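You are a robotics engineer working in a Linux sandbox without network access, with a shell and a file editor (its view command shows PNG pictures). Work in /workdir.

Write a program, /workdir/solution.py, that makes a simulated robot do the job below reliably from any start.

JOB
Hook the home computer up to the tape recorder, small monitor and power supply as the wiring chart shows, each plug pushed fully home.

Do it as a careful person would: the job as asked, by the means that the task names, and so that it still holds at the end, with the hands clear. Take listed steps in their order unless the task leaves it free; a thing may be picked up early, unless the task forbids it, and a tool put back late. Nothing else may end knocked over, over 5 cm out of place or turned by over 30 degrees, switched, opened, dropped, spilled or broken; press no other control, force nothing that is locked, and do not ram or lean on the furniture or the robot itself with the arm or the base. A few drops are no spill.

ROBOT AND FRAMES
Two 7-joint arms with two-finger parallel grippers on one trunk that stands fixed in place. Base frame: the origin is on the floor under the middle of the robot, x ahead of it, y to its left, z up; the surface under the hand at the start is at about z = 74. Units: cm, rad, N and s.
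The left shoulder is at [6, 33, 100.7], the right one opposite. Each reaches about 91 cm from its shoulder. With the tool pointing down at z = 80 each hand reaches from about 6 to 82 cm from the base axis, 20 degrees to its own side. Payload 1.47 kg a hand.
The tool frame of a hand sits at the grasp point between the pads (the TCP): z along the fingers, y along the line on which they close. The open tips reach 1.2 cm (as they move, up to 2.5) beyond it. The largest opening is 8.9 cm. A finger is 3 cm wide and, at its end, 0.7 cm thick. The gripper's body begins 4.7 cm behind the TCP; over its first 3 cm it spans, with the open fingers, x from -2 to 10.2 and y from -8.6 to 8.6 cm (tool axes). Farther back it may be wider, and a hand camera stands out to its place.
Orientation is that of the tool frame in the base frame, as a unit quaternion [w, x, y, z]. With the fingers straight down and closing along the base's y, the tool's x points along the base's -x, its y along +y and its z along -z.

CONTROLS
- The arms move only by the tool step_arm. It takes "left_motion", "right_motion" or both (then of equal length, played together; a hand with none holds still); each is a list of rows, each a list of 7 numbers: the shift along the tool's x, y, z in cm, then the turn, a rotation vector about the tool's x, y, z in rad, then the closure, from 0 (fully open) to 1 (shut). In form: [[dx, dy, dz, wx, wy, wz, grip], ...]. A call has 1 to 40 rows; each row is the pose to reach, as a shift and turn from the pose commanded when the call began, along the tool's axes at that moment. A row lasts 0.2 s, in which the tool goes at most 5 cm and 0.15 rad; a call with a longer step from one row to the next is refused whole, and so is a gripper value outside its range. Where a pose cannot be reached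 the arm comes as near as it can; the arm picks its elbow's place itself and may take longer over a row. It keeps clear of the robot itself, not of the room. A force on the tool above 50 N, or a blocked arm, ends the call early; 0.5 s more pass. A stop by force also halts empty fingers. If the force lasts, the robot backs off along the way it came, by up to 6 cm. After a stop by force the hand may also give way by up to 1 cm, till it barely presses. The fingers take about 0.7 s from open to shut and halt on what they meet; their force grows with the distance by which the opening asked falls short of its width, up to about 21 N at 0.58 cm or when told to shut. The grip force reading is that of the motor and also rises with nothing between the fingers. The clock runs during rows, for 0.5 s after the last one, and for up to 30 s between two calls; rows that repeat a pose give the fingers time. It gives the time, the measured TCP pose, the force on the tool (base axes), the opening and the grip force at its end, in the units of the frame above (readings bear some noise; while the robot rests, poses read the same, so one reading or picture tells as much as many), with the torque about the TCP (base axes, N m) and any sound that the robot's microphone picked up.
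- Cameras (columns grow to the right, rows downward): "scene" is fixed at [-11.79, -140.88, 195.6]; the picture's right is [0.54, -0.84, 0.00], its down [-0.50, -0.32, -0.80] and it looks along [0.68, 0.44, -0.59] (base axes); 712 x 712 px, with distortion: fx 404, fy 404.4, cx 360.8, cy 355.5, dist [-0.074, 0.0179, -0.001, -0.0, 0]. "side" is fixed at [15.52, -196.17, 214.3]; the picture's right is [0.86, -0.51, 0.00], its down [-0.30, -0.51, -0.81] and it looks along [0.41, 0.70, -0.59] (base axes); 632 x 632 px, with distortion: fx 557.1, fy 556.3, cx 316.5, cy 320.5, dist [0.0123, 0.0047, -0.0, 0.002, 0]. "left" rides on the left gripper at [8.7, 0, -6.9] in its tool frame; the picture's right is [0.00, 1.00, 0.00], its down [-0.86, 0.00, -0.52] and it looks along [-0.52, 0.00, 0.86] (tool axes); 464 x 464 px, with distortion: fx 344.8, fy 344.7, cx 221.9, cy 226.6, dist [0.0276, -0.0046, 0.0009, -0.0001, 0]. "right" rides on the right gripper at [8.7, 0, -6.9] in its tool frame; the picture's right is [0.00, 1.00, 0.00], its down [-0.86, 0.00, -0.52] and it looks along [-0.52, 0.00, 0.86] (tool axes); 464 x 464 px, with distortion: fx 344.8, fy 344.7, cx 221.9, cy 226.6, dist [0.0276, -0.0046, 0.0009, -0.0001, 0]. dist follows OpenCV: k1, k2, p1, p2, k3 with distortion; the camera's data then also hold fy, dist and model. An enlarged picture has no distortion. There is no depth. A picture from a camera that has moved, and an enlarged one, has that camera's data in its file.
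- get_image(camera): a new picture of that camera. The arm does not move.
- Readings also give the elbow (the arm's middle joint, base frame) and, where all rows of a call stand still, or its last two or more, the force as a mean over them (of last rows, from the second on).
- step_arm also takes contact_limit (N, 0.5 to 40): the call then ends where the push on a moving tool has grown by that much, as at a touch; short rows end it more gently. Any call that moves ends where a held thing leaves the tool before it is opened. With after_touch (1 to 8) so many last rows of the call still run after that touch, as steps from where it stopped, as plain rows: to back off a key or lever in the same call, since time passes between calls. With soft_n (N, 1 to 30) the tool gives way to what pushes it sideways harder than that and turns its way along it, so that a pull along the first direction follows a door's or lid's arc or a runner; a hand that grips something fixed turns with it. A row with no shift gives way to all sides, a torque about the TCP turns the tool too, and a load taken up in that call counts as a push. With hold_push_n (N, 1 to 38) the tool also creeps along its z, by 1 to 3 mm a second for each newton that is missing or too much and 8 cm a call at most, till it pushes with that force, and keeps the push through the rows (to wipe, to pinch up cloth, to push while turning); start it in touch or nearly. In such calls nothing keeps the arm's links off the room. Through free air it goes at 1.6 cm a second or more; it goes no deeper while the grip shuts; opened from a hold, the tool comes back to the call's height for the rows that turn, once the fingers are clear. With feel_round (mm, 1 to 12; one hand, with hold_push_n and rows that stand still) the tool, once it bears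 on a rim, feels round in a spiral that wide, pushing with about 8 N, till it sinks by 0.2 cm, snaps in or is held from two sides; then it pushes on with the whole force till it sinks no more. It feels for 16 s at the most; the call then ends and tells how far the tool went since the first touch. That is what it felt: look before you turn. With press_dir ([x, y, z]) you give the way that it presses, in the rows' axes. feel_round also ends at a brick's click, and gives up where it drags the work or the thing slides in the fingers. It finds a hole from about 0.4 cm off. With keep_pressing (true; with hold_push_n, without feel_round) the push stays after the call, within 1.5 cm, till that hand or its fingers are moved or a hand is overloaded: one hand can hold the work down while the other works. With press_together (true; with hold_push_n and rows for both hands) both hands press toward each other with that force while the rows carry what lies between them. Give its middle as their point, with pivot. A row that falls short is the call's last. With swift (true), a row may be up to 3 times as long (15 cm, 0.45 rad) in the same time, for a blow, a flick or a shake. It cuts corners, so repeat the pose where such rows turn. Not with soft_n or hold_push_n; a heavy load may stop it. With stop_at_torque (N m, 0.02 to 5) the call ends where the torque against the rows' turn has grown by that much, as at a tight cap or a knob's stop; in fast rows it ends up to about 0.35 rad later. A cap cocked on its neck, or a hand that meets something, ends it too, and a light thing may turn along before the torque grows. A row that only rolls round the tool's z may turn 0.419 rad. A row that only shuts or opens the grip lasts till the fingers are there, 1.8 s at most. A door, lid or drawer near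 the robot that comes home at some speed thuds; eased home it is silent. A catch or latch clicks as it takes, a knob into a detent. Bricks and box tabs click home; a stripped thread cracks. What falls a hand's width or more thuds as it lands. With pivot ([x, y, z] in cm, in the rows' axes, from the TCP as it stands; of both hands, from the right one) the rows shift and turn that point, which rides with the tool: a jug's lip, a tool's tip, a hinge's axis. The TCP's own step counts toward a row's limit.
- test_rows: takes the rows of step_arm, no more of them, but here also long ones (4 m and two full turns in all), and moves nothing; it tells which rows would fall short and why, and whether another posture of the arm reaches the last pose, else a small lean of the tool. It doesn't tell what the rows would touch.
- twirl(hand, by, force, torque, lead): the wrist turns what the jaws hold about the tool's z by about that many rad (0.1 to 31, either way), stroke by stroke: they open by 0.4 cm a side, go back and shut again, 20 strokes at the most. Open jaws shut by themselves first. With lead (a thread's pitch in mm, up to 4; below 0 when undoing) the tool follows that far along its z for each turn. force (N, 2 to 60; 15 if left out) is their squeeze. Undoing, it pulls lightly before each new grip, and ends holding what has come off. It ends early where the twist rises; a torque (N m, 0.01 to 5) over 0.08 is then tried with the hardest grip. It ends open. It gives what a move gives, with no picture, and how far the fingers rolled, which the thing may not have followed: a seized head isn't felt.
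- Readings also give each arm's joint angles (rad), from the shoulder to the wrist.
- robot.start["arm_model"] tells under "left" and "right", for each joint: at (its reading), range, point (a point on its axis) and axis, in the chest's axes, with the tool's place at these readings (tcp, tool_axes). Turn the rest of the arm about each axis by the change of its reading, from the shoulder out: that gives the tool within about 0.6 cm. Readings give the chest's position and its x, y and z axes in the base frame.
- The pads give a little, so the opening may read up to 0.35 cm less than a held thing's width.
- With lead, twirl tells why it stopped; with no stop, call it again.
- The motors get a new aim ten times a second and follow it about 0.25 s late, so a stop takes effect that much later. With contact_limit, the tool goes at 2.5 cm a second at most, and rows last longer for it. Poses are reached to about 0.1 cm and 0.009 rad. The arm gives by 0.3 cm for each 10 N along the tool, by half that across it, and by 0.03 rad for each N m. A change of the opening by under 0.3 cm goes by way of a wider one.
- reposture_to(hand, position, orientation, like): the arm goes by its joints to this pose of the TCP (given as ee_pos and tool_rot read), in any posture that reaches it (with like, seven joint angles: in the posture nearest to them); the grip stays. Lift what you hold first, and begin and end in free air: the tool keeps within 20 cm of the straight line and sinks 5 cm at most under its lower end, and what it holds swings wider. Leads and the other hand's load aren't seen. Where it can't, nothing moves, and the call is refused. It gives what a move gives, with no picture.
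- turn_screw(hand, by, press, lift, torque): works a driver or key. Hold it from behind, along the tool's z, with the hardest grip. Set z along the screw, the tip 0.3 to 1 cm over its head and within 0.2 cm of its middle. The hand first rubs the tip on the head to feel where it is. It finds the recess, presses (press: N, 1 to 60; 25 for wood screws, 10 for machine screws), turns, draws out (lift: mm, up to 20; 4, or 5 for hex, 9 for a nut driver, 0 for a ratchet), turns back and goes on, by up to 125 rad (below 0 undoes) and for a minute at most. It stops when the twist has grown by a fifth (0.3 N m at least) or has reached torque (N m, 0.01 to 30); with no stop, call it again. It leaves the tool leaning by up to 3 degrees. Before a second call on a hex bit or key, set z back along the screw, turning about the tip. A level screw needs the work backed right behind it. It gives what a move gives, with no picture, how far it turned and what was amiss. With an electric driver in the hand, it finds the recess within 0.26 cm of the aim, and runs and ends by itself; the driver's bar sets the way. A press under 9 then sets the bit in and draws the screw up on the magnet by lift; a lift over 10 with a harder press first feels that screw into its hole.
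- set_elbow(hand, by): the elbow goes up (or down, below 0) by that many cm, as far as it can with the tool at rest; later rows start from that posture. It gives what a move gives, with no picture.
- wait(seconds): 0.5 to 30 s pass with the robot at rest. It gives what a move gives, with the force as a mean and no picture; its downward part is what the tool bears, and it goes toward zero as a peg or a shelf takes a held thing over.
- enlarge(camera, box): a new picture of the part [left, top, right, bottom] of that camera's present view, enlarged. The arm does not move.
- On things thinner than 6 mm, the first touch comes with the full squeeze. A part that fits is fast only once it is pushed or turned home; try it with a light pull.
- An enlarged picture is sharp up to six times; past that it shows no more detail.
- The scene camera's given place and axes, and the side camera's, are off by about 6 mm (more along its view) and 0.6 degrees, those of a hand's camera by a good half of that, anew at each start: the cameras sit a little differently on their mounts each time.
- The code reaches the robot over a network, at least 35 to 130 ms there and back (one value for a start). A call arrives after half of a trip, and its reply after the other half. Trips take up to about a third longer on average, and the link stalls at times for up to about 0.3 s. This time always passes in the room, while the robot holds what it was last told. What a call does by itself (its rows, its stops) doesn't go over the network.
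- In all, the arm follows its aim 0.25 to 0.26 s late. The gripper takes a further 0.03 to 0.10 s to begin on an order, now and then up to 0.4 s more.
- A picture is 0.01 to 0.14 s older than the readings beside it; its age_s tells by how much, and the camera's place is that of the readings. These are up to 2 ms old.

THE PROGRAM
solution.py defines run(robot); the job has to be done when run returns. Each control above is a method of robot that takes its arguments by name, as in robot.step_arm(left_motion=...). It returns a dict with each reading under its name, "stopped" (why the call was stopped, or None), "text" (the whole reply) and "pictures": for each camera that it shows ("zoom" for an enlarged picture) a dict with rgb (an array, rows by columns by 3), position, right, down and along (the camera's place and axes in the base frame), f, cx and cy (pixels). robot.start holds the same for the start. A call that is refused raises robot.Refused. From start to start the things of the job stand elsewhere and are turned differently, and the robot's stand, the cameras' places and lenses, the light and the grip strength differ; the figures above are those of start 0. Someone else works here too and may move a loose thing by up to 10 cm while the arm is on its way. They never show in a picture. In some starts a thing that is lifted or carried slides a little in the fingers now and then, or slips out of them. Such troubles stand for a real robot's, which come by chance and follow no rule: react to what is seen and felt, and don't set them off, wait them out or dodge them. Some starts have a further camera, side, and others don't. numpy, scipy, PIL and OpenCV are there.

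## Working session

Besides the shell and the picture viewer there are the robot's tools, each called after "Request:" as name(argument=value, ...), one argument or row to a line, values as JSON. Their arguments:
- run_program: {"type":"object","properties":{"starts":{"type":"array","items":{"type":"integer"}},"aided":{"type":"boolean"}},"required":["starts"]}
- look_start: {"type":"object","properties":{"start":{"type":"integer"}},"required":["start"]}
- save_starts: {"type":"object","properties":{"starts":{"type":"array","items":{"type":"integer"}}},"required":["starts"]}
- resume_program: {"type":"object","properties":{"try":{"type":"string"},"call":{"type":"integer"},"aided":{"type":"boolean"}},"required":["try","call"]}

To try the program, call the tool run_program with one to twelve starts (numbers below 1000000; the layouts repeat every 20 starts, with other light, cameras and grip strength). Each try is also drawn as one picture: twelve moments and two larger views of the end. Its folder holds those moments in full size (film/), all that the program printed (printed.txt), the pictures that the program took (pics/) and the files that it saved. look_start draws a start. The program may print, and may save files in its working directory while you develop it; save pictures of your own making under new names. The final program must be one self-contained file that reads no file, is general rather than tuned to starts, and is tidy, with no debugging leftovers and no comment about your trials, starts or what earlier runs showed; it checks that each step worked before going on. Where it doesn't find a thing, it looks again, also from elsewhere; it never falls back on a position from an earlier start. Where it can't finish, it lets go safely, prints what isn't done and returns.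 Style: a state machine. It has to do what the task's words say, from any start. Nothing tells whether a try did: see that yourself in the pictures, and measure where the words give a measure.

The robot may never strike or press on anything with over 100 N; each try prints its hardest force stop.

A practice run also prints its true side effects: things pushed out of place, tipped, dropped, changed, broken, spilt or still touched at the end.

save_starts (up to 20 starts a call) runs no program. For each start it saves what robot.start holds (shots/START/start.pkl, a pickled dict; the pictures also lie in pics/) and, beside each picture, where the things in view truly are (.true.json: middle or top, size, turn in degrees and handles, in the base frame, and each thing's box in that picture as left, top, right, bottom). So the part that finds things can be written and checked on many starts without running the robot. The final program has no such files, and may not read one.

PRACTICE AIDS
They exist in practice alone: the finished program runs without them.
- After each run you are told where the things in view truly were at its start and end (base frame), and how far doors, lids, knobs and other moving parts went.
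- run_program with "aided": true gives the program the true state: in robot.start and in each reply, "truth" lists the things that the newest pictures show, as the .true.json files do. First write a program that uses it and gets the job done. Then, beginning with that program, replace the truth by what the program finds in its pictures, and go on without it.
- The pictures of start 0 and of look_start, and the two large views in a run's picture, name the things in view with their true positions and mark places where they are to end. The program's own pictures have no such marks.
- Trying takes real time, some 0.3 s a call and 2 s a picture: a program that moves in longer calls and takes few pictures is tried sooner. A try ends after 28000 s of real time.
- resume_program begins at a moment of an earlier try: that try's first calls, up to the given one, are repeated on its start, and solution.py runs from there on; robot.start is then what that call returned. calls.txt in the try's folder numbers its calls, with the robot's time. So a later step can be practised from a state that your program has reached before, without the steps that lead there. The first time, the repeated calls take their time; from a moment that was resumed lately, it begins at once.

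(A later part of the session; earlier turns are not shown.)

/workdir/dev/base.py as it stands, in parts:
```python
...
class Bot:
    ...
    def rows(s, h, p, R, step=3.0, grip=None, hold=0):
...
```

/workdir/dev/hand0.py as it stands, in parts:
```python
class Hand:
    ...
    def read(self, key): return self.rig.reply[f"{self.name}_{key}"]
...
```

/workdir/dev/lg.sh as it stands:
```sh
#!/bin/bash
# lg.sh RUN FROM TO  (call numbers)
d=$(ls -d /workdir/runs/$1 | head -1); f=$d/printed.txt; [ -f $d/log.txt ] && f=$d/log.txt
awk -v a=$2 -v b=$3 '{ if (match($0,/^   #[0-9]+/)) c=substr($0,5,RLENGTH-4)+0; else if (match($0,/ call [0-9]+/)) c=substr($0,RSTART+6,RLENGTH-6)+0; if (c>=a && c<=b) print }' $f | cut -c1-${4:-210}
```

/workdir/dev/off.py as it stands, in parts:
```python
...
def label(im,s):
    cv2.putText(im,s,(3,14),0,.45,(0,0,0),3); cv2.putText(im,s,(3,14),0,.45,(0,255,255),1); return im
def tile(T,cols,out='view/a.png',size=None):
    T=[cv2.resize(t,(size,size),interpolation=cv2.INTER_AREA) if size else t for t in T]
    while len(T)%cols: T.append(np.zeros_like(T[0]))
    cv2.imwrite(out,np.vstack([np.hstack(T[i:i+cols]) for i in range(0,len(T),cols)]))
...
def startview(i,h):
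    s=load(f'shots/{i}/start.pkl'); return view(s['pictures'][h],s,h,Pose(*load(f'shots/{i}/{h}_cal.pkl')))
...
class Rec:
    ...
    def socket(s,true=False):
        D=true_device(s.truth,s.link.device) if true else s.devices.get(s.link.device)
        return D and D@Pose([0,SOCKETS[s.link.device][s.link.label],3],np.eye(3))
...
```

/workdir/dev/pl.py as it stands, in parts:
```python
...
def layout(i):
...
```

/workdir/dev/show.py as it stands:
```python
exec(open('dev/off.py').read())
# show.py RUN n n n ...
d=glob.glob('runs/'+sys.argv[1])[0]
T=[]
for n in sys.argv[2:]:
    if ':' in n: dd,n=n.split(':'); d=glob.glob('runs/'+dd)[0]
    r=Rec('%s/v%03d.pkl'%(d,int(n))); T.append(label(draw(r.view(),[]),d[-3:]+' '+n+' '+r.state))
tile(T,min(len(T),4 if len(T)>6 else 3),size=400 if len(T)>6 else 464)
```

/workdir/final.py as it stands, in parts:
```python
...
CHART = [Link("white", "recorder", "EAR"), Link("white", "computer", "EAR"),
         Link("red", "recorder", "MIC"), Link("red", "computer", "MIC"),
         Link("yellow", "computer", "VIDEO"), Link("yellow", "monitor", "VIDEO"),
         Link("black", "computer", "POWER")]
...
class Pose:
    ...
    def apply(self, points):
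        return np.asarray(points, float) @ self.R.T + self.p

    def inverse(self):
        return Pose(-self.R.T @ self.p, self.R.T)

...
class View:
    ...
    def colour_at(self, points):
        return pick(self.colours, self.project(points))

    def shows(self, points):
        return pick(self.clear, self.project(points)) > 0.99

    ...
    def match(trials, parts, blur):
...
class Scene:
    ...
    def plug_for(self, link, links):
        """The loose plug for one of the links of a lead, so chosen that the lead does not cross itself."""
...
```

```bash
cd /workdir; dev/lg.sh '010*115' 228 262 150 | grep -v "calib\|wall\|plugs .* \(white\|yellow\|red\)"; grep -h "calib" runs/010*/printed.txt | awk '{print $2,$3,$4,$5,$6,$7}' | uniq | awk 'NR%3==0' | head -30
```

```text
   #229 step r 6 p [55.13  7.02 76.92] F [-0.2 -0.9 -0.3] w 2.79/0  
   #230 step r 4 p [55.15  7.03 77.05] F [-0.2 -0.3  2.7] w 1.35/28  
   v062   refit 2.1s [57.53  5.54 74.63] -33.2 (err [ 0.12  0.14 -0.07] 1.8) m 0.39 shift [ 0.23 -0.13  0.03] pitch 0.3 roll 11
   held [57.43  5.6  74.69] -33.2 (err [ 0.01  0.13 -0.01] 1.8)
CARRY black/computer/POWER call 231 t 396 rt 682
   #232 step r 11 p [51.84  9.29 81.91] F [ 0.3 -0.9  1. ] w 1.35/28  
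   v063   track ['[59.68 19.76 74.  ] -0.1 (err [ 0.23 -0.04  0.  ] -0.1)']
   #234 step r 8 p [54.51  9.12 78.72] F [ 0.2 -0.1  0.2] w 1.35/28  
AIM black/computer/POWER call 234 t 406 rt 706
   v064   ring [59.61  9.35 77.  ] [-0.06  0.09  0.  ] true err [0.16 0.05 0.  ]
   refit 0.2s [57.28  9.1  76.32] -1.8 (err [0.08 0.05 0.02] 0.2) m 0.46 shift [ 0.1  -0.06  0.  ] pitch -0.6 roll 14
   held [57.18  9.16 76.34] -0.2 (err [-0.02  0.1   0.04] 1.8)
PUSH black/computer/POWER call 235 t 406 rt 708
   #236 step r 4 p [55.7   9.26 79.2 ] F [-0.2 -0.1 -0.2] w 1.35/28  
   #237 step r 2 p [55.6   9.29 79.31] F [0.  0.1 0.2] w 1.35/28  
   #238 step r 2 p [55.67  9.36 79.48] F [ 1.1 -0.6 -0.4] w 1.35/29  
   #239 step r 2 p [55.62  9.27 79.39] F [ 0.4 -0.3  0.5] w 1.35/28  
   #240 step r 3 p [55.8   9.29 79.39] F [-1.2 -0.1  0.3] w 1.27/28  
   #241 step r 3 p [55.93  9.31 79.4 ] F [-3.5  0.1  1.6] w 1.27/28  
   #242 step r 3 p [56.08  9.32 79.41] F [-4.8 -2.1  1.4] w 1.27/28  
   #243 step r 3 p [56.2  9.3 79.4] F [-7.9 -2.2  1.9] w 1.27/28  
   #244 step r 1 p [55.87  9.27 79.46] F [ 0.4 -1.3  1.3] w 1.27/28  
   #245 step r 2 p [55.71  9.31 79.63] F [ 0.  -0.4  0. ] w 1.27/28  
   #246 step r 2 p [55.61  9.34 79.53] F [ 0.4 -1.   0.3] w 1.27/28  
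   #247 step r 2 p [55.7   9.24 79.59] F [-0.7  0.7 -0.1] w 1.27/27  
   #248 step r 2 p [55.62  9.29 79.6 ] F [ 0.2 -0.4  0.5] w 1.27/28  
   #249 step r 3 p [55.77  9.26 79.57] F [-0.2 -1.   0.5] w 1.27/28  
   #250 step r 3 p [55.94  9.25 79.55] F [-2.4 -1.7 -0.1] w 1.27/28  
   #251 step r 3 p [56.08  9.24 79.52] F [-4.7 -2.8  0.6] w 1.27/28  
   #252 step r 3 p [56.19  9.29 79.55] F [-8.1 -3.4  1.4] w 1.27/28  
   #253 step r 1 p [55.69  9.2  79.56] F [-0.4 -1.1 -0.9] w 1.27/27  
   #254 step r 2 p [55.62  9.31 79.21] F [0.1 0.1 0. ] w 1.27/28  
   #255 step r 3 p [55.74  9.38 79.19] F [-2.6 -0.3  0.4] w 1.27/28  
   #256 step r 3 p [55.78  9.38 79.2 ] F [-7.9 -0.9  1.9] w 1.27/28  
   #257 step r 1 p [55.18  9.3  79.12] F [-0.3  0.5 -0.7] w 1.27/28  
   #258 step r 2 p [55.61  9.53 79.33] F [ 0.3  0.  -1.3] w 1.27/27  
   #259 step r 2 p [55.72  9.49 79.34] F [-0.6  0.6 -0.1] w 1.27/28  
   #260 step r 2 p [55.59  9.44 79.34] F [-0.1  0.5 -0.6] w 1.27/28  
   #261 step r 2 p [55.62  9.53 79.4 ] F [ 0.1 -0.4 -0.2] w 1.27/28  
   #262 step r 3 p [55.76  9.57 79.38] F [-2.9  0.1  0.4] w 1.27/28  
left True [-0.09 0.35 -0.45] 
left True [-0.08 0.34 -0.47] 
right True [ 0.42 0.1 -0.42]
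right True [ 0.44 0.11 -0.44]
right True [ 0.43 0.11 -0.44]
left True [ 0.32 0.34 -0.26]
left True [-0.21 -0.21 0.09] 
right True [-0.23 0.36 0.15] 
right True [-0.22 0.36 0.15] 
right True [-0.22 0.36 0.14] 
right True [-0.24 0.34 0.15] 
right True [-0.25 0.35 0.1 ]
right True [ 0.04 0.08 -0.29]
right True [ 0.05 0.08 -0.29]
right True [ 0.07 0.08 -0.3
right True [ 0.08 0.07 -0.34]
right True [ 0.07 0.08 -0.29]
right True [ 0.07 0.07 -0.3
left True [-0.11 -0.13 0.54] 
left True [-0.17 -0.13 0.56] 
left True [-0.14 -0.12 0.54] 
left True [-0.15 -0.12 0.56] 
left True [-0.15 -0.15 0.55] 
left True [-0.14 -0.11 0.53] 
left True [ 0.15 -0.01 -0.18]
right True [ 0.51 -0.21 -0.72]
left True [ 0.16 -0. -0.2
left True [ 0.14 -0.03 -0.16]
left True [ 0.14 -0.02 -0.18]
left True [ 0.17 -0. -0.19]
```

```bash
cd /workdir; export OMP_NUM_THREADS=1 OPENBLAS_NUM_THREADS=1; dev/lg.sh '010*108' 93 136 150 | grep -v "calib\|wall\|plugs .* \(black\|yellow\|red\)" | grep -v "^   #\(9\|10\)" | head -70; python3 dev/show.py '010*108' 35 39 40 44 45 48
```

```text
VERIFY white/recorder/EAR call 94 t 186 rt 364
   v035   track ['[48.59 34.47 74.  ] -0.5 (err [ 0.04 -0.03  0.  ] -0.5)']
   v036   ring None False true err False
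   refit 0.7s [48.45 31.44 77.  ] -0.6 (err [-0.05 -0.06  0.08] -0.6 tp 1) m 0.47 shift [ 0.18 -0.03  0.  ] pitch -0.0 roll 0
   seated [-0.12 -0.03  0.  ]
The white plug is in the recorder's EAR socket.
   TRUE gap [array([-0.05,  0.  , -0.08])] snap True
CHOOSE white/recorder/EAR call 96 t 186 rt 367
SURVEY white/computer/EAR call 96 t 186 rt 367
   v037   v038   v039   devices 6.7s rec [48.69 34.36 74.  ] 0.1 (err [ 0.14 -0.14  0.  ] 0.1) q0.45; com [49.42  9.8  74.  ] -0.6 (err [ 0.17 -0.2   
   plugs 2.7s white [43.73 22.13 74.6 ] 5.7 (err [ 0.02 -0.2   0.  ] -0.3) q1.52
CHOOSE white/computer/EAR call 102 t 192 rt 391
   plan 0.5s ('left', array([6., 0., 0.]), (2.5, 0.35), -65, True)
APPROACH white/computer/EAR call 102 t 192 rt 391
   v040   track ['[49.45  9.86 74.  ] -0.7 (err [ 0.2  -0.14  0.  ] -0.7)']
   plugs 1.0s white [43.74 22.27 74.6 ] 5.9 (err [ 0.04 -0.06  0.  ] -0.1) q1.72
GRASP white/computer/EAR call 106 t 207 rt 404
   v041   refit 0.2s [43.7  22.28 74.6 ] 5.8 (err [ 0.   -0.05  0.  ] -0.2) m 0.41 shift [-0.04  0.01  0.  ] pitch 0.0 roll 0
   #110 step l 2 p [41.57 22.04 76.73] F [-1.2  0.5 -0.1] w 2.59/0  
   #111 step l 4 p [41.57 22.04 76.73] F [-0.3  0.3  1.3] w 1.43/28  
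   v042   refit 1.7s [43.78 22.3  74.6 ] 5.6 (err [ 0.09  0.07 -0.  ] -0.4) m 0.50 shift [0.08 0.04 0.  ] pitch 1.0 roll -1
   held [43.7  22.29 74.66] 5.6 (err [0.01 0.07 0.06] -0.4)
CARRY white/computer/EAR call 112 t 217 rt 417
   #113 step l 8 p [42.15 20.29 81.63] F [ 0.1 -0.2 -0.2] w 1.43/28  
   v043   track ['[49.45  9.86 74.  ] -0.7 (err [ 0.2  -0.14  0.  ] -0.7)']
   #115 step l 7 p [44.57 20.39 78.39] F [0.1 0.6 0.8] w 1.43/28  
AIM white/computer/EAR call 115 t 225 rt 429
   v044   ring [49.47 20.55 77.  ] [-0.1   0.19  0.  ] true err [0.22 0.05 0.  ]
   refit 0.3s [46.65 20.35 76.29] -0.6 (err [-0.05  0.05  0.01] -0.6 tp -1) m 0.51 shift [-0.04 -0.06  0.  ] pitch -0.3 roll -1
   held [46.68 20.41 76.29] -0.6 (err [-0.02  0.11  0.01] -0.6 tp -1)
PUSH white/computer/EAR call 116 t 225 rt 431
   #117 step l 4 p [45.66 20.53 79.17] F [ 0.4 -0.6 -0.4] w 1.43/28  
   #118 step l 2 p [45.64 20.65 79.06] F [0.  0.2 0.2] w 1.43/28  
   #119 step l 2 p [45.66 20.53 79.05] F [-0.1 -0.3  0. ] w 1.43/28  
   #120 step l 2 p [45.71 20.47 79.13] F [-0.8  0.2 -0.2] w 1.43/28  
   #121 step l 3 p [45.96 20.57 79.05] F [-2.3 -0.6  0.4] w 1.43/28  
   #122 step l 3 p [46.18 20.55 79.16] F [-3.3  1.   0.8] w 1.43/28  
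   #123 step l 3 p [46.33 20.59 79.2 ] F [-3.9  1.7  1.7] w 1.43/28  
   #124 step l 3 p [46.56 20.58 79.18] F [-3.7  2.4  2.5] w 1.43/28  
   #125 step l 3 p [46.71 20.57 79.2 ] F [-7.9  2.2  3.7] w 1.43/28  
   #126 step l 3 p [47.   20.58 79.21] F [-7.6  1.9  4.1] w 1.43/28  
   #127 step l 3 p [47.24 20.6  79.18] F [-7.6 -0.6  4.5] w 1.43/27  ['heard: snap']
   #128 step l 3 p [47.27 20.61 79.18] F [-12.9  -1.    4.5] w 1.43/28  
   #129 step l 3 p [47.36 20.62 79.2 ] F [-14.7  -0.5   0.9] w 1.43/28  
   #130 step l 3 p [47.78 20.62 79.65] F [-11.2   1.1   5.6] w 0.89/28  
   #131 step l 4 p [47.78 20.53 79.85] F [-0.4 -0.6 -0.3] w 2.52/0  
   #132 step l 7 p [45.25 20.43 90.03] F [-0.8 -0.6 -0.7] w 2.46/0  
   v045   track ['[49.41 10.1  74.  ] -0.9 (err [ 0.06 -0.08  0.  ] 0.1)']
   plugs 0.5s white 
CHOOSE white/computer/EAR call 133 t 247 rt 463
SURVEY white/computer/EAR call 133 t 247 rt 463
   #134 repo l [-0.9 -1.3  0.6  2.7  0.7  1.5  2.4] p [31.88 33.11 99.97] F [0.1 1.  0.1] w 2.46/0  
   #135 step l 4 p [32.   33.15 99.97] F [-0.9 -0.2  0.7] w 8.89/0  
   v046   v047   v048   devices 2.8s rec [48.72 34.34 74.  ] -0.1 (err [ 0.17 -0.16  0.  ] -0.1) q0.46; com [49.41 10.1  74.  ] -0.9 (err [ 0.06 -0.08
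   plugs 1.4s white 
```

View /workdir/view/a.png

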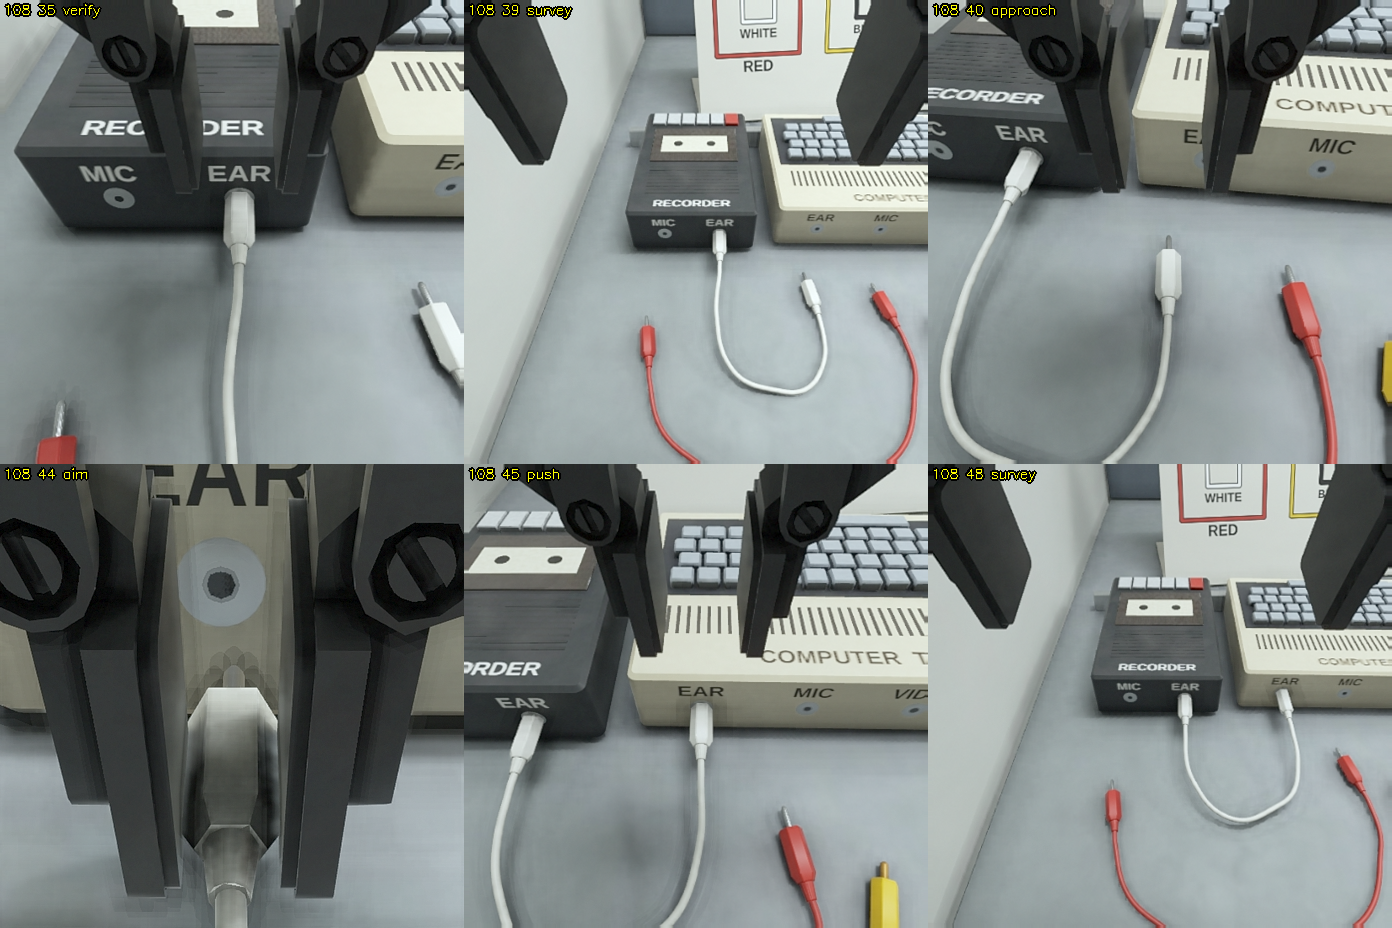

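```bash
cd /workdir; export OMP_NUM_THREADS=1 OPENBLAS_NUM_THREADS=1; cat > dev/a7.py <<'E'
exec(open('dev/pl.py').read())
nm=lambda l:l.colour[0]+l.device[0]
for i in range(20):
    sc,hands,pl=layout(i); s=''
    for L in CHART:
        P=sc.plug_for(L,[l for l in CHART if l.colour==L.colour])
        if P is None: s+=' %s?'%nm(L); continue
        for S in CHART:
            q=sc.socket(S).inverse().apply(P.apply([-1.4,0,0]))
            if S.colour!=L.colour and abs(q[1])<3.6 and q[0]>-20: s+=' %s under %s (%.0f,%.1f);'%(nm(L),nm(S),q[0],q[1])
    print(i,s)
E
python3 dev/a7.py; cat > dev/a8.py <<'E'
exec(open('dev/off.py').read())
T=[]
for i in range(20):
    im=np.full((330,460,3),120,np.uint8); best=np.zeros((330,460))
    xs,ys=np.meshgrid(np.linspace(75,15,330),np.linspace(56,-32,460),indexing='ij'); P=np.stack([xs,ys,np.full_like(xs,74.3)],-1)
    for h in ('left','right'):
        v=startview(i,h); m=v.shows(P); c=np.clip(np.exp(v.colour_at(P))-10,0,255)[...,::-1]
        w=m/(1+abs(ys-v.camera.p[1])); k=w>best; im[k]=c[k]; best=np.maximum(best,w)
    T.append(label(im,str(i)))
tile(T,4)
E
python3 dev/a8.py
```

```text
0 
1 
2  rc under wc (-10,-1.8);
3 
4  wc under rc (-13,-2.0); rc under wc (-6,-0.5); yc under rc (-5,-1.6);
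5  wr under rr (-10,-1.8); rc under wc (-20,-3.0);
6  wr under rr (-12,-2.3); rr under wr (-19,3.3);
7  wc under rc (-8,-0.9);
8  yc under rc (-11,-2.6);
9 
10  wr under rr (-9,-2.4); rc under wc (-5,-1.7); yc under rc (-19,-3.3);
11  wr under rr (-12,-1.4); rc under wc (-11,-1.5); yc under rc (-14,-3.2);
12  rc under wc (-17,-2.1);
13  rc under wc (-10,-3.6); yc under rc (-17,0.9);
14 
15  wr under rr (-14,-2.6);
16 
17  rr under wr (-19,2.4);
18  wr under rr (-10,-2.5); yc under rc (-20,-1.3);
19  wr under rr (-5,-1.6); yc under rc (-9,1.3);
```

View /workdir/view/a.png

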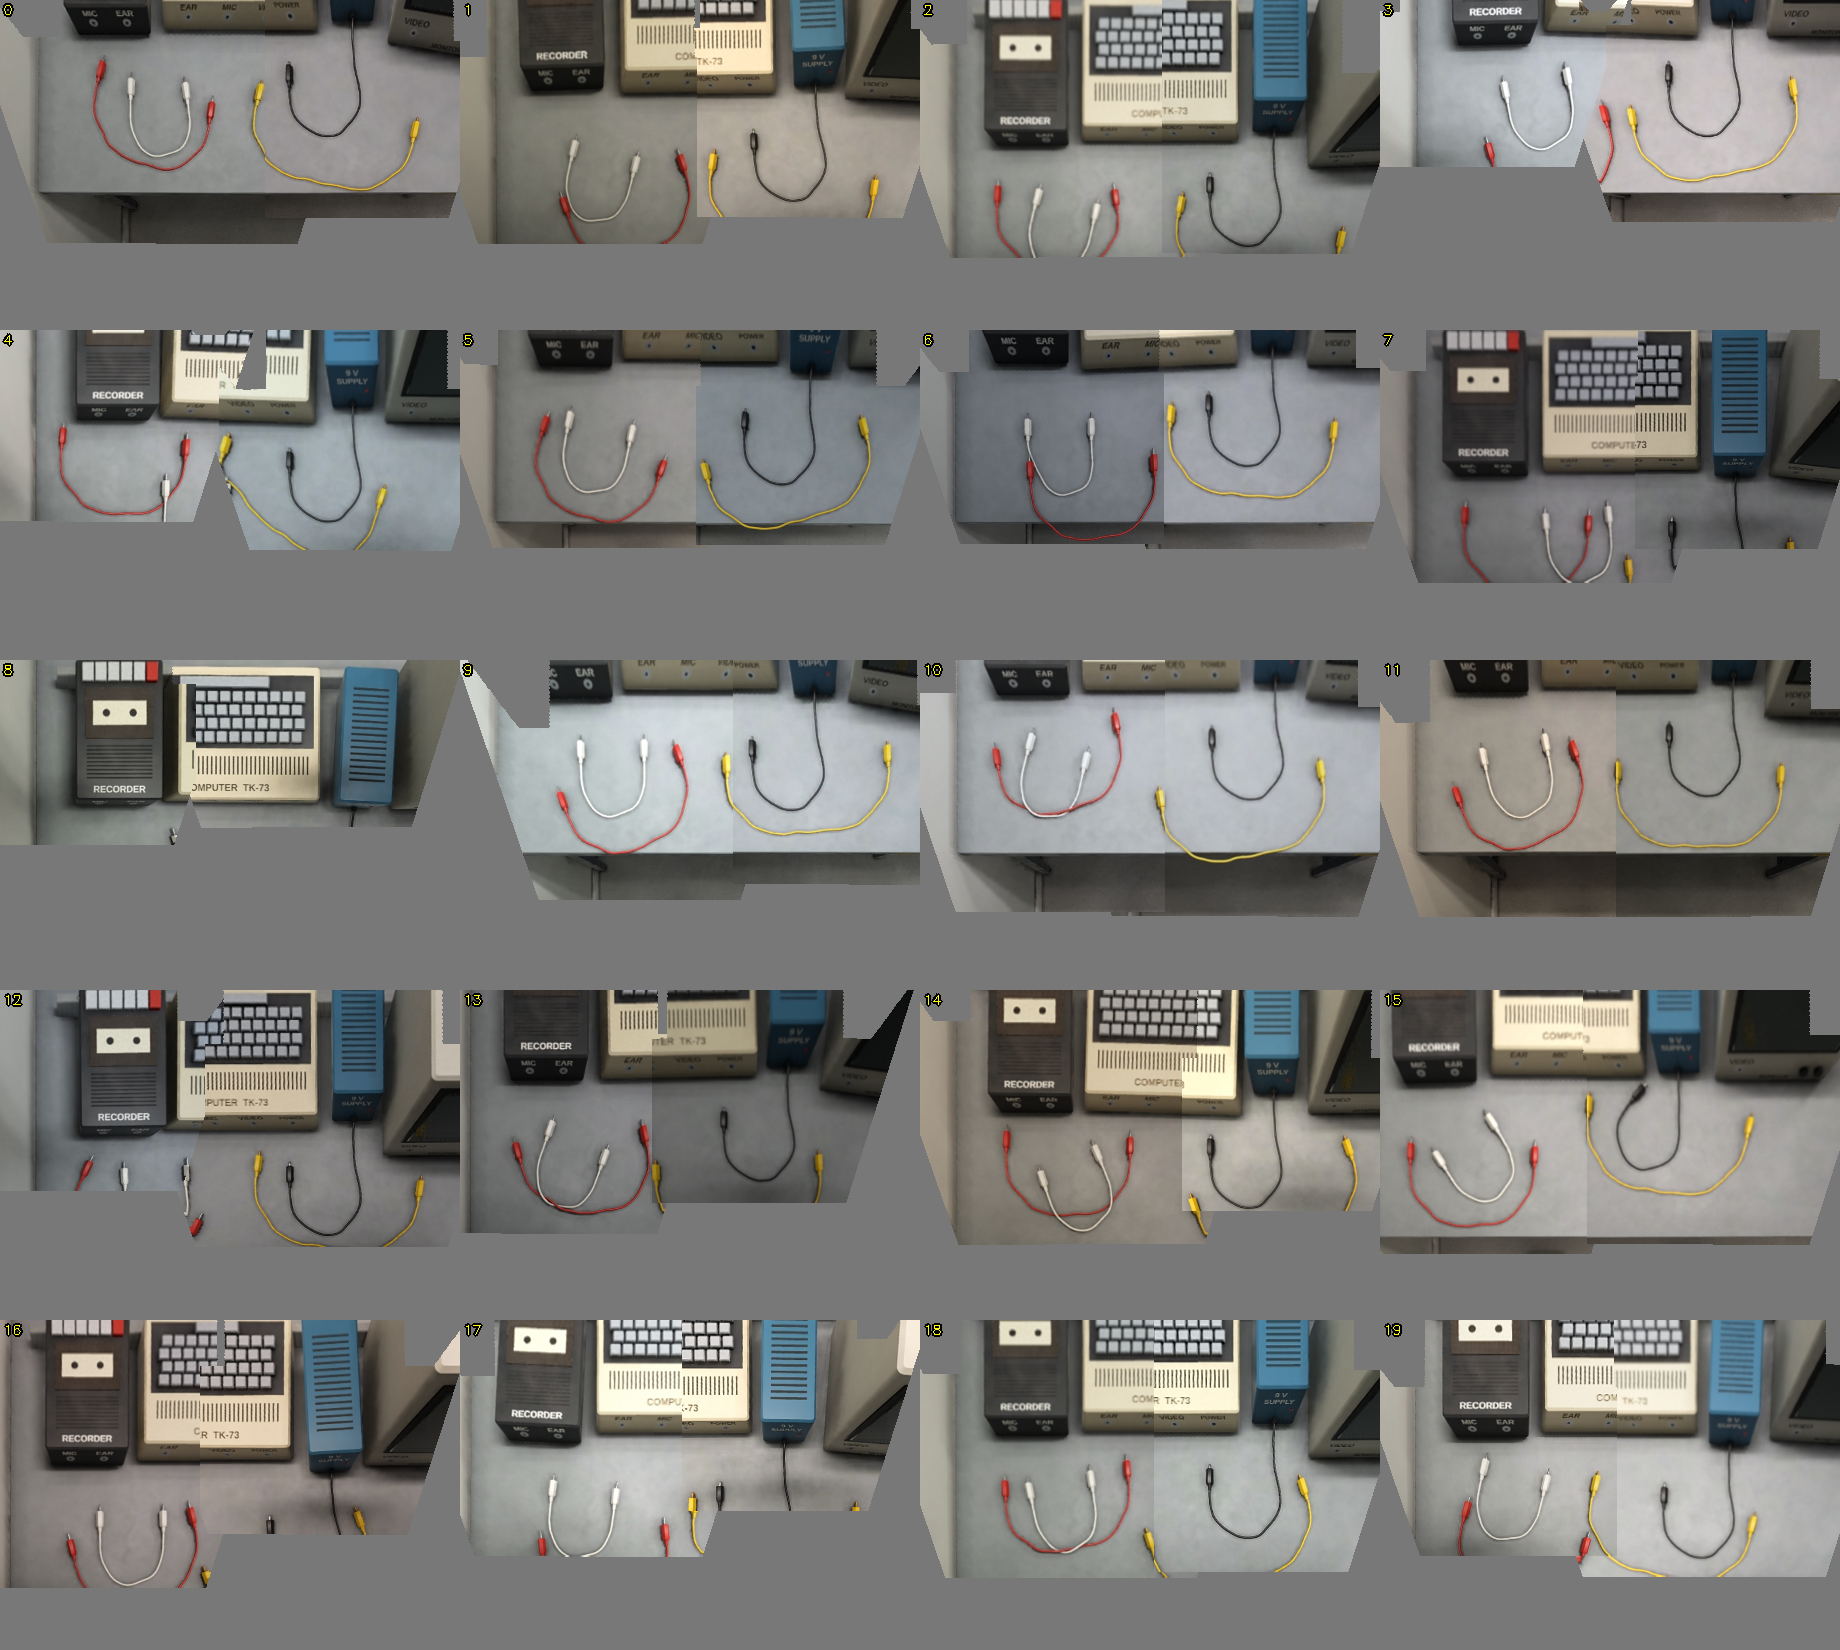

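```bash
cd /workdir; for f in runs/010*/printed.txt; do grep -B2 -A1 "SLID" $f | grep "refit\|held" | cut -c1-170; done; echo; for f in runs/010*/printed.txt; do grep -B3 "^LAY_DOWN" $f | grep -B2 "^   held" | grep -A1 -B1 "^   v.*refit" | cut -c1-170; done
```

```text
   refit 0.3s [65.35 31.38 76.34] 0.4 (err [-0.25 -0.02  0.08] 0.4 tp -2) m 0.48 shift [-0.24 -0.02  0.  ] pitch -2.0 roll -1
   held [65.6  31.4  76.34] 0.1 (err [-0.   -0.    0.09] 0.1 tp -2)
   refit 0.3s [66.85 13.54 76.32] -0.1 (err [ 0.05  0.04 -0.02] -0.1 tp 2) m 0.51 shift [0.13 0.01 0.  ] pitch 2.4 roll 1
   held [66.73 13.53 76.32] -0.1 (err [-0.07  0.03 -0.01] -0.1 tp 2)
   refit 0.3s [67.43  6.45 76.25] 0.8 (err [0.03 0.02 0.  ] -0.2 tp 2) m 0.50 shift [0.22 0.08 0.  ] pitch 1.2 roll -1
   held [67.22  6.37 76.26] -0.1 (err [-0.18 -0.06  0.02] -1.1 tp 2)
   refit 0.4s [ 42.62 -22.58  76.38] 2.4 (err [ 0.02  0.07 -0.05] 0.4 tp 1) m 0.46 shift [0.16 0.06 0.  ] pitch 1.5 roll 1
   held [ 42.46 -22.64  76.38] 2.2 (err [-0.14  0.01 -0.04] 0.2 tp 1)
   refit 0.3s [64.64 37.24 76.23] 0.8 (err [ 0.24  0.02 -0.12] -0.2 tp 2) m 0.52 shift [ 0.24 -0.01  0.  ] pitch 2.2 roll 15
   held [64.4  37.25 76.23] 1.3 (err [ 0.    0.03 -0.11] 0.3 tp 2)
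   refit 0.2s [66.26  6.23 76.24] -3.8 (err [-0.33 -0.17  0.18] -3.8 tp 3) m 0.37 shift [-0.33 -0.15  0.  ] pitch 1.8 roll 24
   held [66.59  6.36 76.24] -2.2 (err [ 0.01 -0.04  0.17] -2.2 tp 3)

   #205 step r 4 p [ 30.72 -23.74  77.06] F [ 0.3 -0.5  1.3] w 1.47/28  
   v053   refit 1.6s [ 32.83 -24.82  74.53] -28.4 (err [-0.24 -0.01 -0.07] -2.4) m 0.39 shift [-0.15  0.36 -0.08] pitch -4.2 roll -5
   held [ 32.65 -24.69  74.64] -28.4 (err [-0.47  0.02  0.04] -2.4)
   #249 step r 4 p [ 57.79 -23.16  76.91] F [-0.6 -0.7  0.7] w 1.44/22  
   v065   refit 1.9s [ 60.33 -23.44  74.6 ] -6.2 (err [ 0.14  0.02 -0.  ] -0.2) m 0.39 shift [ 0.05 -0.04  0.  ] pitch 1.6 roll 3
   held [ 60.14 -23.42  74.7 ] -6.2 (err [-0.06  0.02  0.1 ] -0.2)
   #165 step l 4 p [46.92 30.78 77.04] F [-0.2 -0.3  0.7] w 1.38/28  
   v068   refit 1.4s [49.33 31.21 74.65] 3.8 (err [-0.26  0.26  0.05] 0.8) m 0.30 shift [-0.22 -0.11  0.05] pitch 0.0 roll -34
   held [49.21 31.18 74.71] 3.8 (err [-0.38  0.24  0.11] 0.8)
   #61 step l 4 p [41.25 13.28 76.67] F [1.3 0.9 0.6] w 1.44/28  
   v021   refit 1.5s [42.92 12.12 74.6 ] -35.3 (err [-0.05 -0.03 -0.  ] -0.3 tp -5) m 0.42 shift [-0.06  0.02  0.  ] pitch -4.4 roll 0
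   held [42.9  12.13 74.61] -35.3 (err [-0.08 -0.03  0.01] -0.3 tp -5)
```

```bash
cd /workdir; cat > dev/pp.py <<'E'
import sys,glob,re,os,numpy as np
for d in sorted(glob.glob('runs/'+sys.argv[1])):
    f=d+'/log.txt' if os.path.exists(d+'/log.txt') else d+'/printed.txt'
    on=False
    for l in open(f):
        if l.startswith('PUSH'): on=True; rows=[]; name=l.split()[1]; continue
        m=re.match(r'   #(\d+) step . (\d+) p \[(.*?)\] F \[(.*?)\] w ([\d.]+)',l)
        if on and m: rows.append((int(m[2]),*map(float,m[3].split()),*map(float,m[4].split()),float(m[5]),'snap' in l))
        elif on and re.match('[A-Z]',l):
            on=False; R=np.array(rows); R=R[R[:,0]==3]
            if not len(R): continue
            k=np.flatnonzero(R[:,-1]); x0=R[k[0],1] if len(k) else R[-1,1]
            print(d[-3:],name[:3]+name.split('/')[1][:3],' '.join('%.2f:%.0f%s'%(r[1]-x0,-r[4],'*' if r[-1] else '') for r in R[:16]).replace('0.','.'))
E
python3 dev/pp.py '010*'
```

```text
100 whirec -1.20:-0 -.93:0 -.73:2 -.50:4 -.39:8 -.30:9 .00:8* .15:10 .20:12 .19:19
100 whicom -1.22:-0 -1.02:1 -.83:3 -.55:3 -.40:6 -.28:11 .00:8* .15:10 .18:14 .20:22
100 redrec -1.31:-0 -1.01:2 -.84:4 -.60:4 -.50:6 -.37:9 -.15:9 .00:8* .08:12 .09:15
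100 redcom -1.26:0 -1.02:1 -.86:4 -.55:3 -.46:4 -.36:9 .00:8* .11:10 .14:16
100 yelcom -.83:2 -.61:4 -.48:7 -.81:2 -.67:3 -.51:5 -.37:9 -.10:8 .00:8* .05:15 .05:17
100 yelmon -.87:1 -.69:3 -.48:5 -.38:10 -.14:8 .00:7* .05:14 .10:18
100 blacom -.77:1 -.64:3 -.47:6 -.41:10 -.16:9 .00:9* .03:15 .08:18
102 whirec -1.28:0 -1.16:3 -.89:3 -.58:5 -.41:8 -.15:7 .00:8* .10:11 .13:12 .14:15 .15:20
102 whicom -1.38:0 -1.18:2 -.89:3 -.62:3 -.45:8 -.35:11 .00:7* .05:9 .10:10 .11:15
102 redrec -1.17:-0 -1.04:1 -.69:3 -.51:6 -.47:7 -.39:7 -.14:8 .00:8* .08:12 .08:19
102 redcom -1.14:-0 -1.12:6 -1.09:11 -1.20:1 -.91:3 -.82:3 -.56:4 -.48:6 -.33:8 .00:8* .12:11 .13:19
102 yelcom -.88:0 -.71:2 -.52:4 -.41:7 -.32:8 .00:8* .12:10 .13:16
102 yelmon -.74:1 -.53:4 -.41:6 -.36:7 -.29:9 .00:8* .15:11 .18:18
102 blacom -.82:-0 -.62:3 -.46:5 -.38:7 -.29:9 .00:9* .11:8 .12:14 .14:14 .17:18
103 whirec -1.41:0 -1.17:-0 -.86:2 -.70:3 -.49:4 -.34:8 .00:8* .08:8 .15:14 .45:13 .69:11
103 whicom -1.48:1 -1.21:0 -.96:4 -.77:2 -.59:6 -.46:9 -.19:7 .00:7* .05:12 .06:19
103 redrec -1.33:-0 -1.10:0 -.96:3 -.76:3 -.56:4 -.46:7 -.33:10 .00:8* .03:10 .39:6 .72:5
103 redcom -1.40:0 -1.24:1 -1.04:3 -.76:2 -.64:4 -.50:7 -.29:8 .00:9* .03:18
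103 yelcom -1.33:1 -1.15:2 -.97:5 -.85:9 -.77:10 -.10:4 -.07:15 -.07:19 -.06:22 .00:27
103 yelcom -.35:5 -.29:7 -.25:9 .00:10* .00:15
104 whirec -1.31:-1 -1.09:0 -.95:3 -.66:1 -.53:4 -.35:10 .00:8* .09:8 .14:16
104 whicom -1.41:0 -1.14:1 -.92:3 -.65:4 -.54:6 -.46:8 -.20:7 .00:7* .10:11 .30:10 .30:17
107 whirec -1.28:-0 -1.10:1 -.90:4 -.64:3 -.53:7 -.42:8 -.23:9 .00:7* .10:12 .12:17
107 whicom -1.31:0 -1.03:1 -.87:3 -.61:3 -.50:5 -.31:9 -.18:8 .00:7* .15:12 .22:12 .23:19
107 redrec -1.30:0 -1.12:1 -.97:2 -.73:2 -.57:4 -.45:9 -.20:8 .00:8* .03:14 .03:18
107 redcom -1.26:-0 -1.03:0 -.85:3 -.58:3 -.46:6 -.32:10 .00:8* .08:12 .10:20
107 yelcom -.88:-0 -.66:2 -.52:4 -.39:6 -.32:8 .00:9* .14:10 .16:13 .15:17
107 yelmon -.87:1 -.69:3 -.56:4 -.45:7 -.35:9 .00:8* .12:10 .11:15
108 whirec -.46:0 -.44:7 .00:0
108 whirec -1.20:-0 -1.13:4 -.87:3 -.62:2 -.44:7 -.34:9 .00:8* .11:10 .16:14 .15:20
108 whicom -1.28:2 -1.06:3 -.91:4 -.68:4 -.53:8 -.24:8 .00:8* .03:13 .12:15 .54:11
108 redrec -1.28:1 -1.23:6 -.97:2 -.64:4 -.61:5 -.56:6 -.41:11 .00:8* .02:11 .02:18
108 redcom -1.21:0 -1.17:6 -1.10:9 -1.11:1 -.97:-0 -.76:3 -.51:2 -.39:4 -.27:9 .00:8* .16:8 .26:11 .27:17
112 whirec -1.27:-0 -1.24:4 -.85:2 -.68:2 -.55:7 -.44:10 -.20:9 .00:8* .28:10
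115 whirec -1.40:0 -1.09:1 -.94:3 -.64:3 -.53:5 -.48:6 -.15:8 .00:9* .06:9 .35:8 .64:6
115 whicom -1.38:1 -1.09:1 -.97:3 -.71:2 -.56:5 -.47:7 -.21:7 .00:10* .01:15
115 redrec -1.36:-0 -1.01:2 -.89:3 -.62:2 -.49:6 -.37:9 -.14:8 .00:8* .14:10 .21:14 .26:16
115 redcom -1.22:0 -.98:1 -.82:5 -.57:2 -.44:6 -.35:9 .00:9* .12:13 .13:15
115 yelcom -.84:-0 -.66:3 -.53:4 -.39:8 -.31:10 .00:8* .14:13 .26:16
115 yelmon -.90:0 -.76:3 -.64:4 -.55:7 -.39:10 -.21:8 .00:10* .01:16
115 blacom -.04:1 .09:4 .24:5 .36:8 -.07:0 .10:2 .24:5 .35:8 -.10:3 -.06:8 -.08:3 -.06:6 -.04:10 -.25:-1 .06:4 .22:5
115 blacom .02:3 .23:4 .32:7 .36:9 .10:1 .24:5 .37:8 -.06:4 -.04:6 -.03:11 .03:3 .06:8 -.05:2 -.04:6 -.02:11 -.17:1
115 blacom -1.14:0 -.91:0 -.73:4 -.57:6 -.48:9 -.18:8 .00:10* .00:15 .08:20
```

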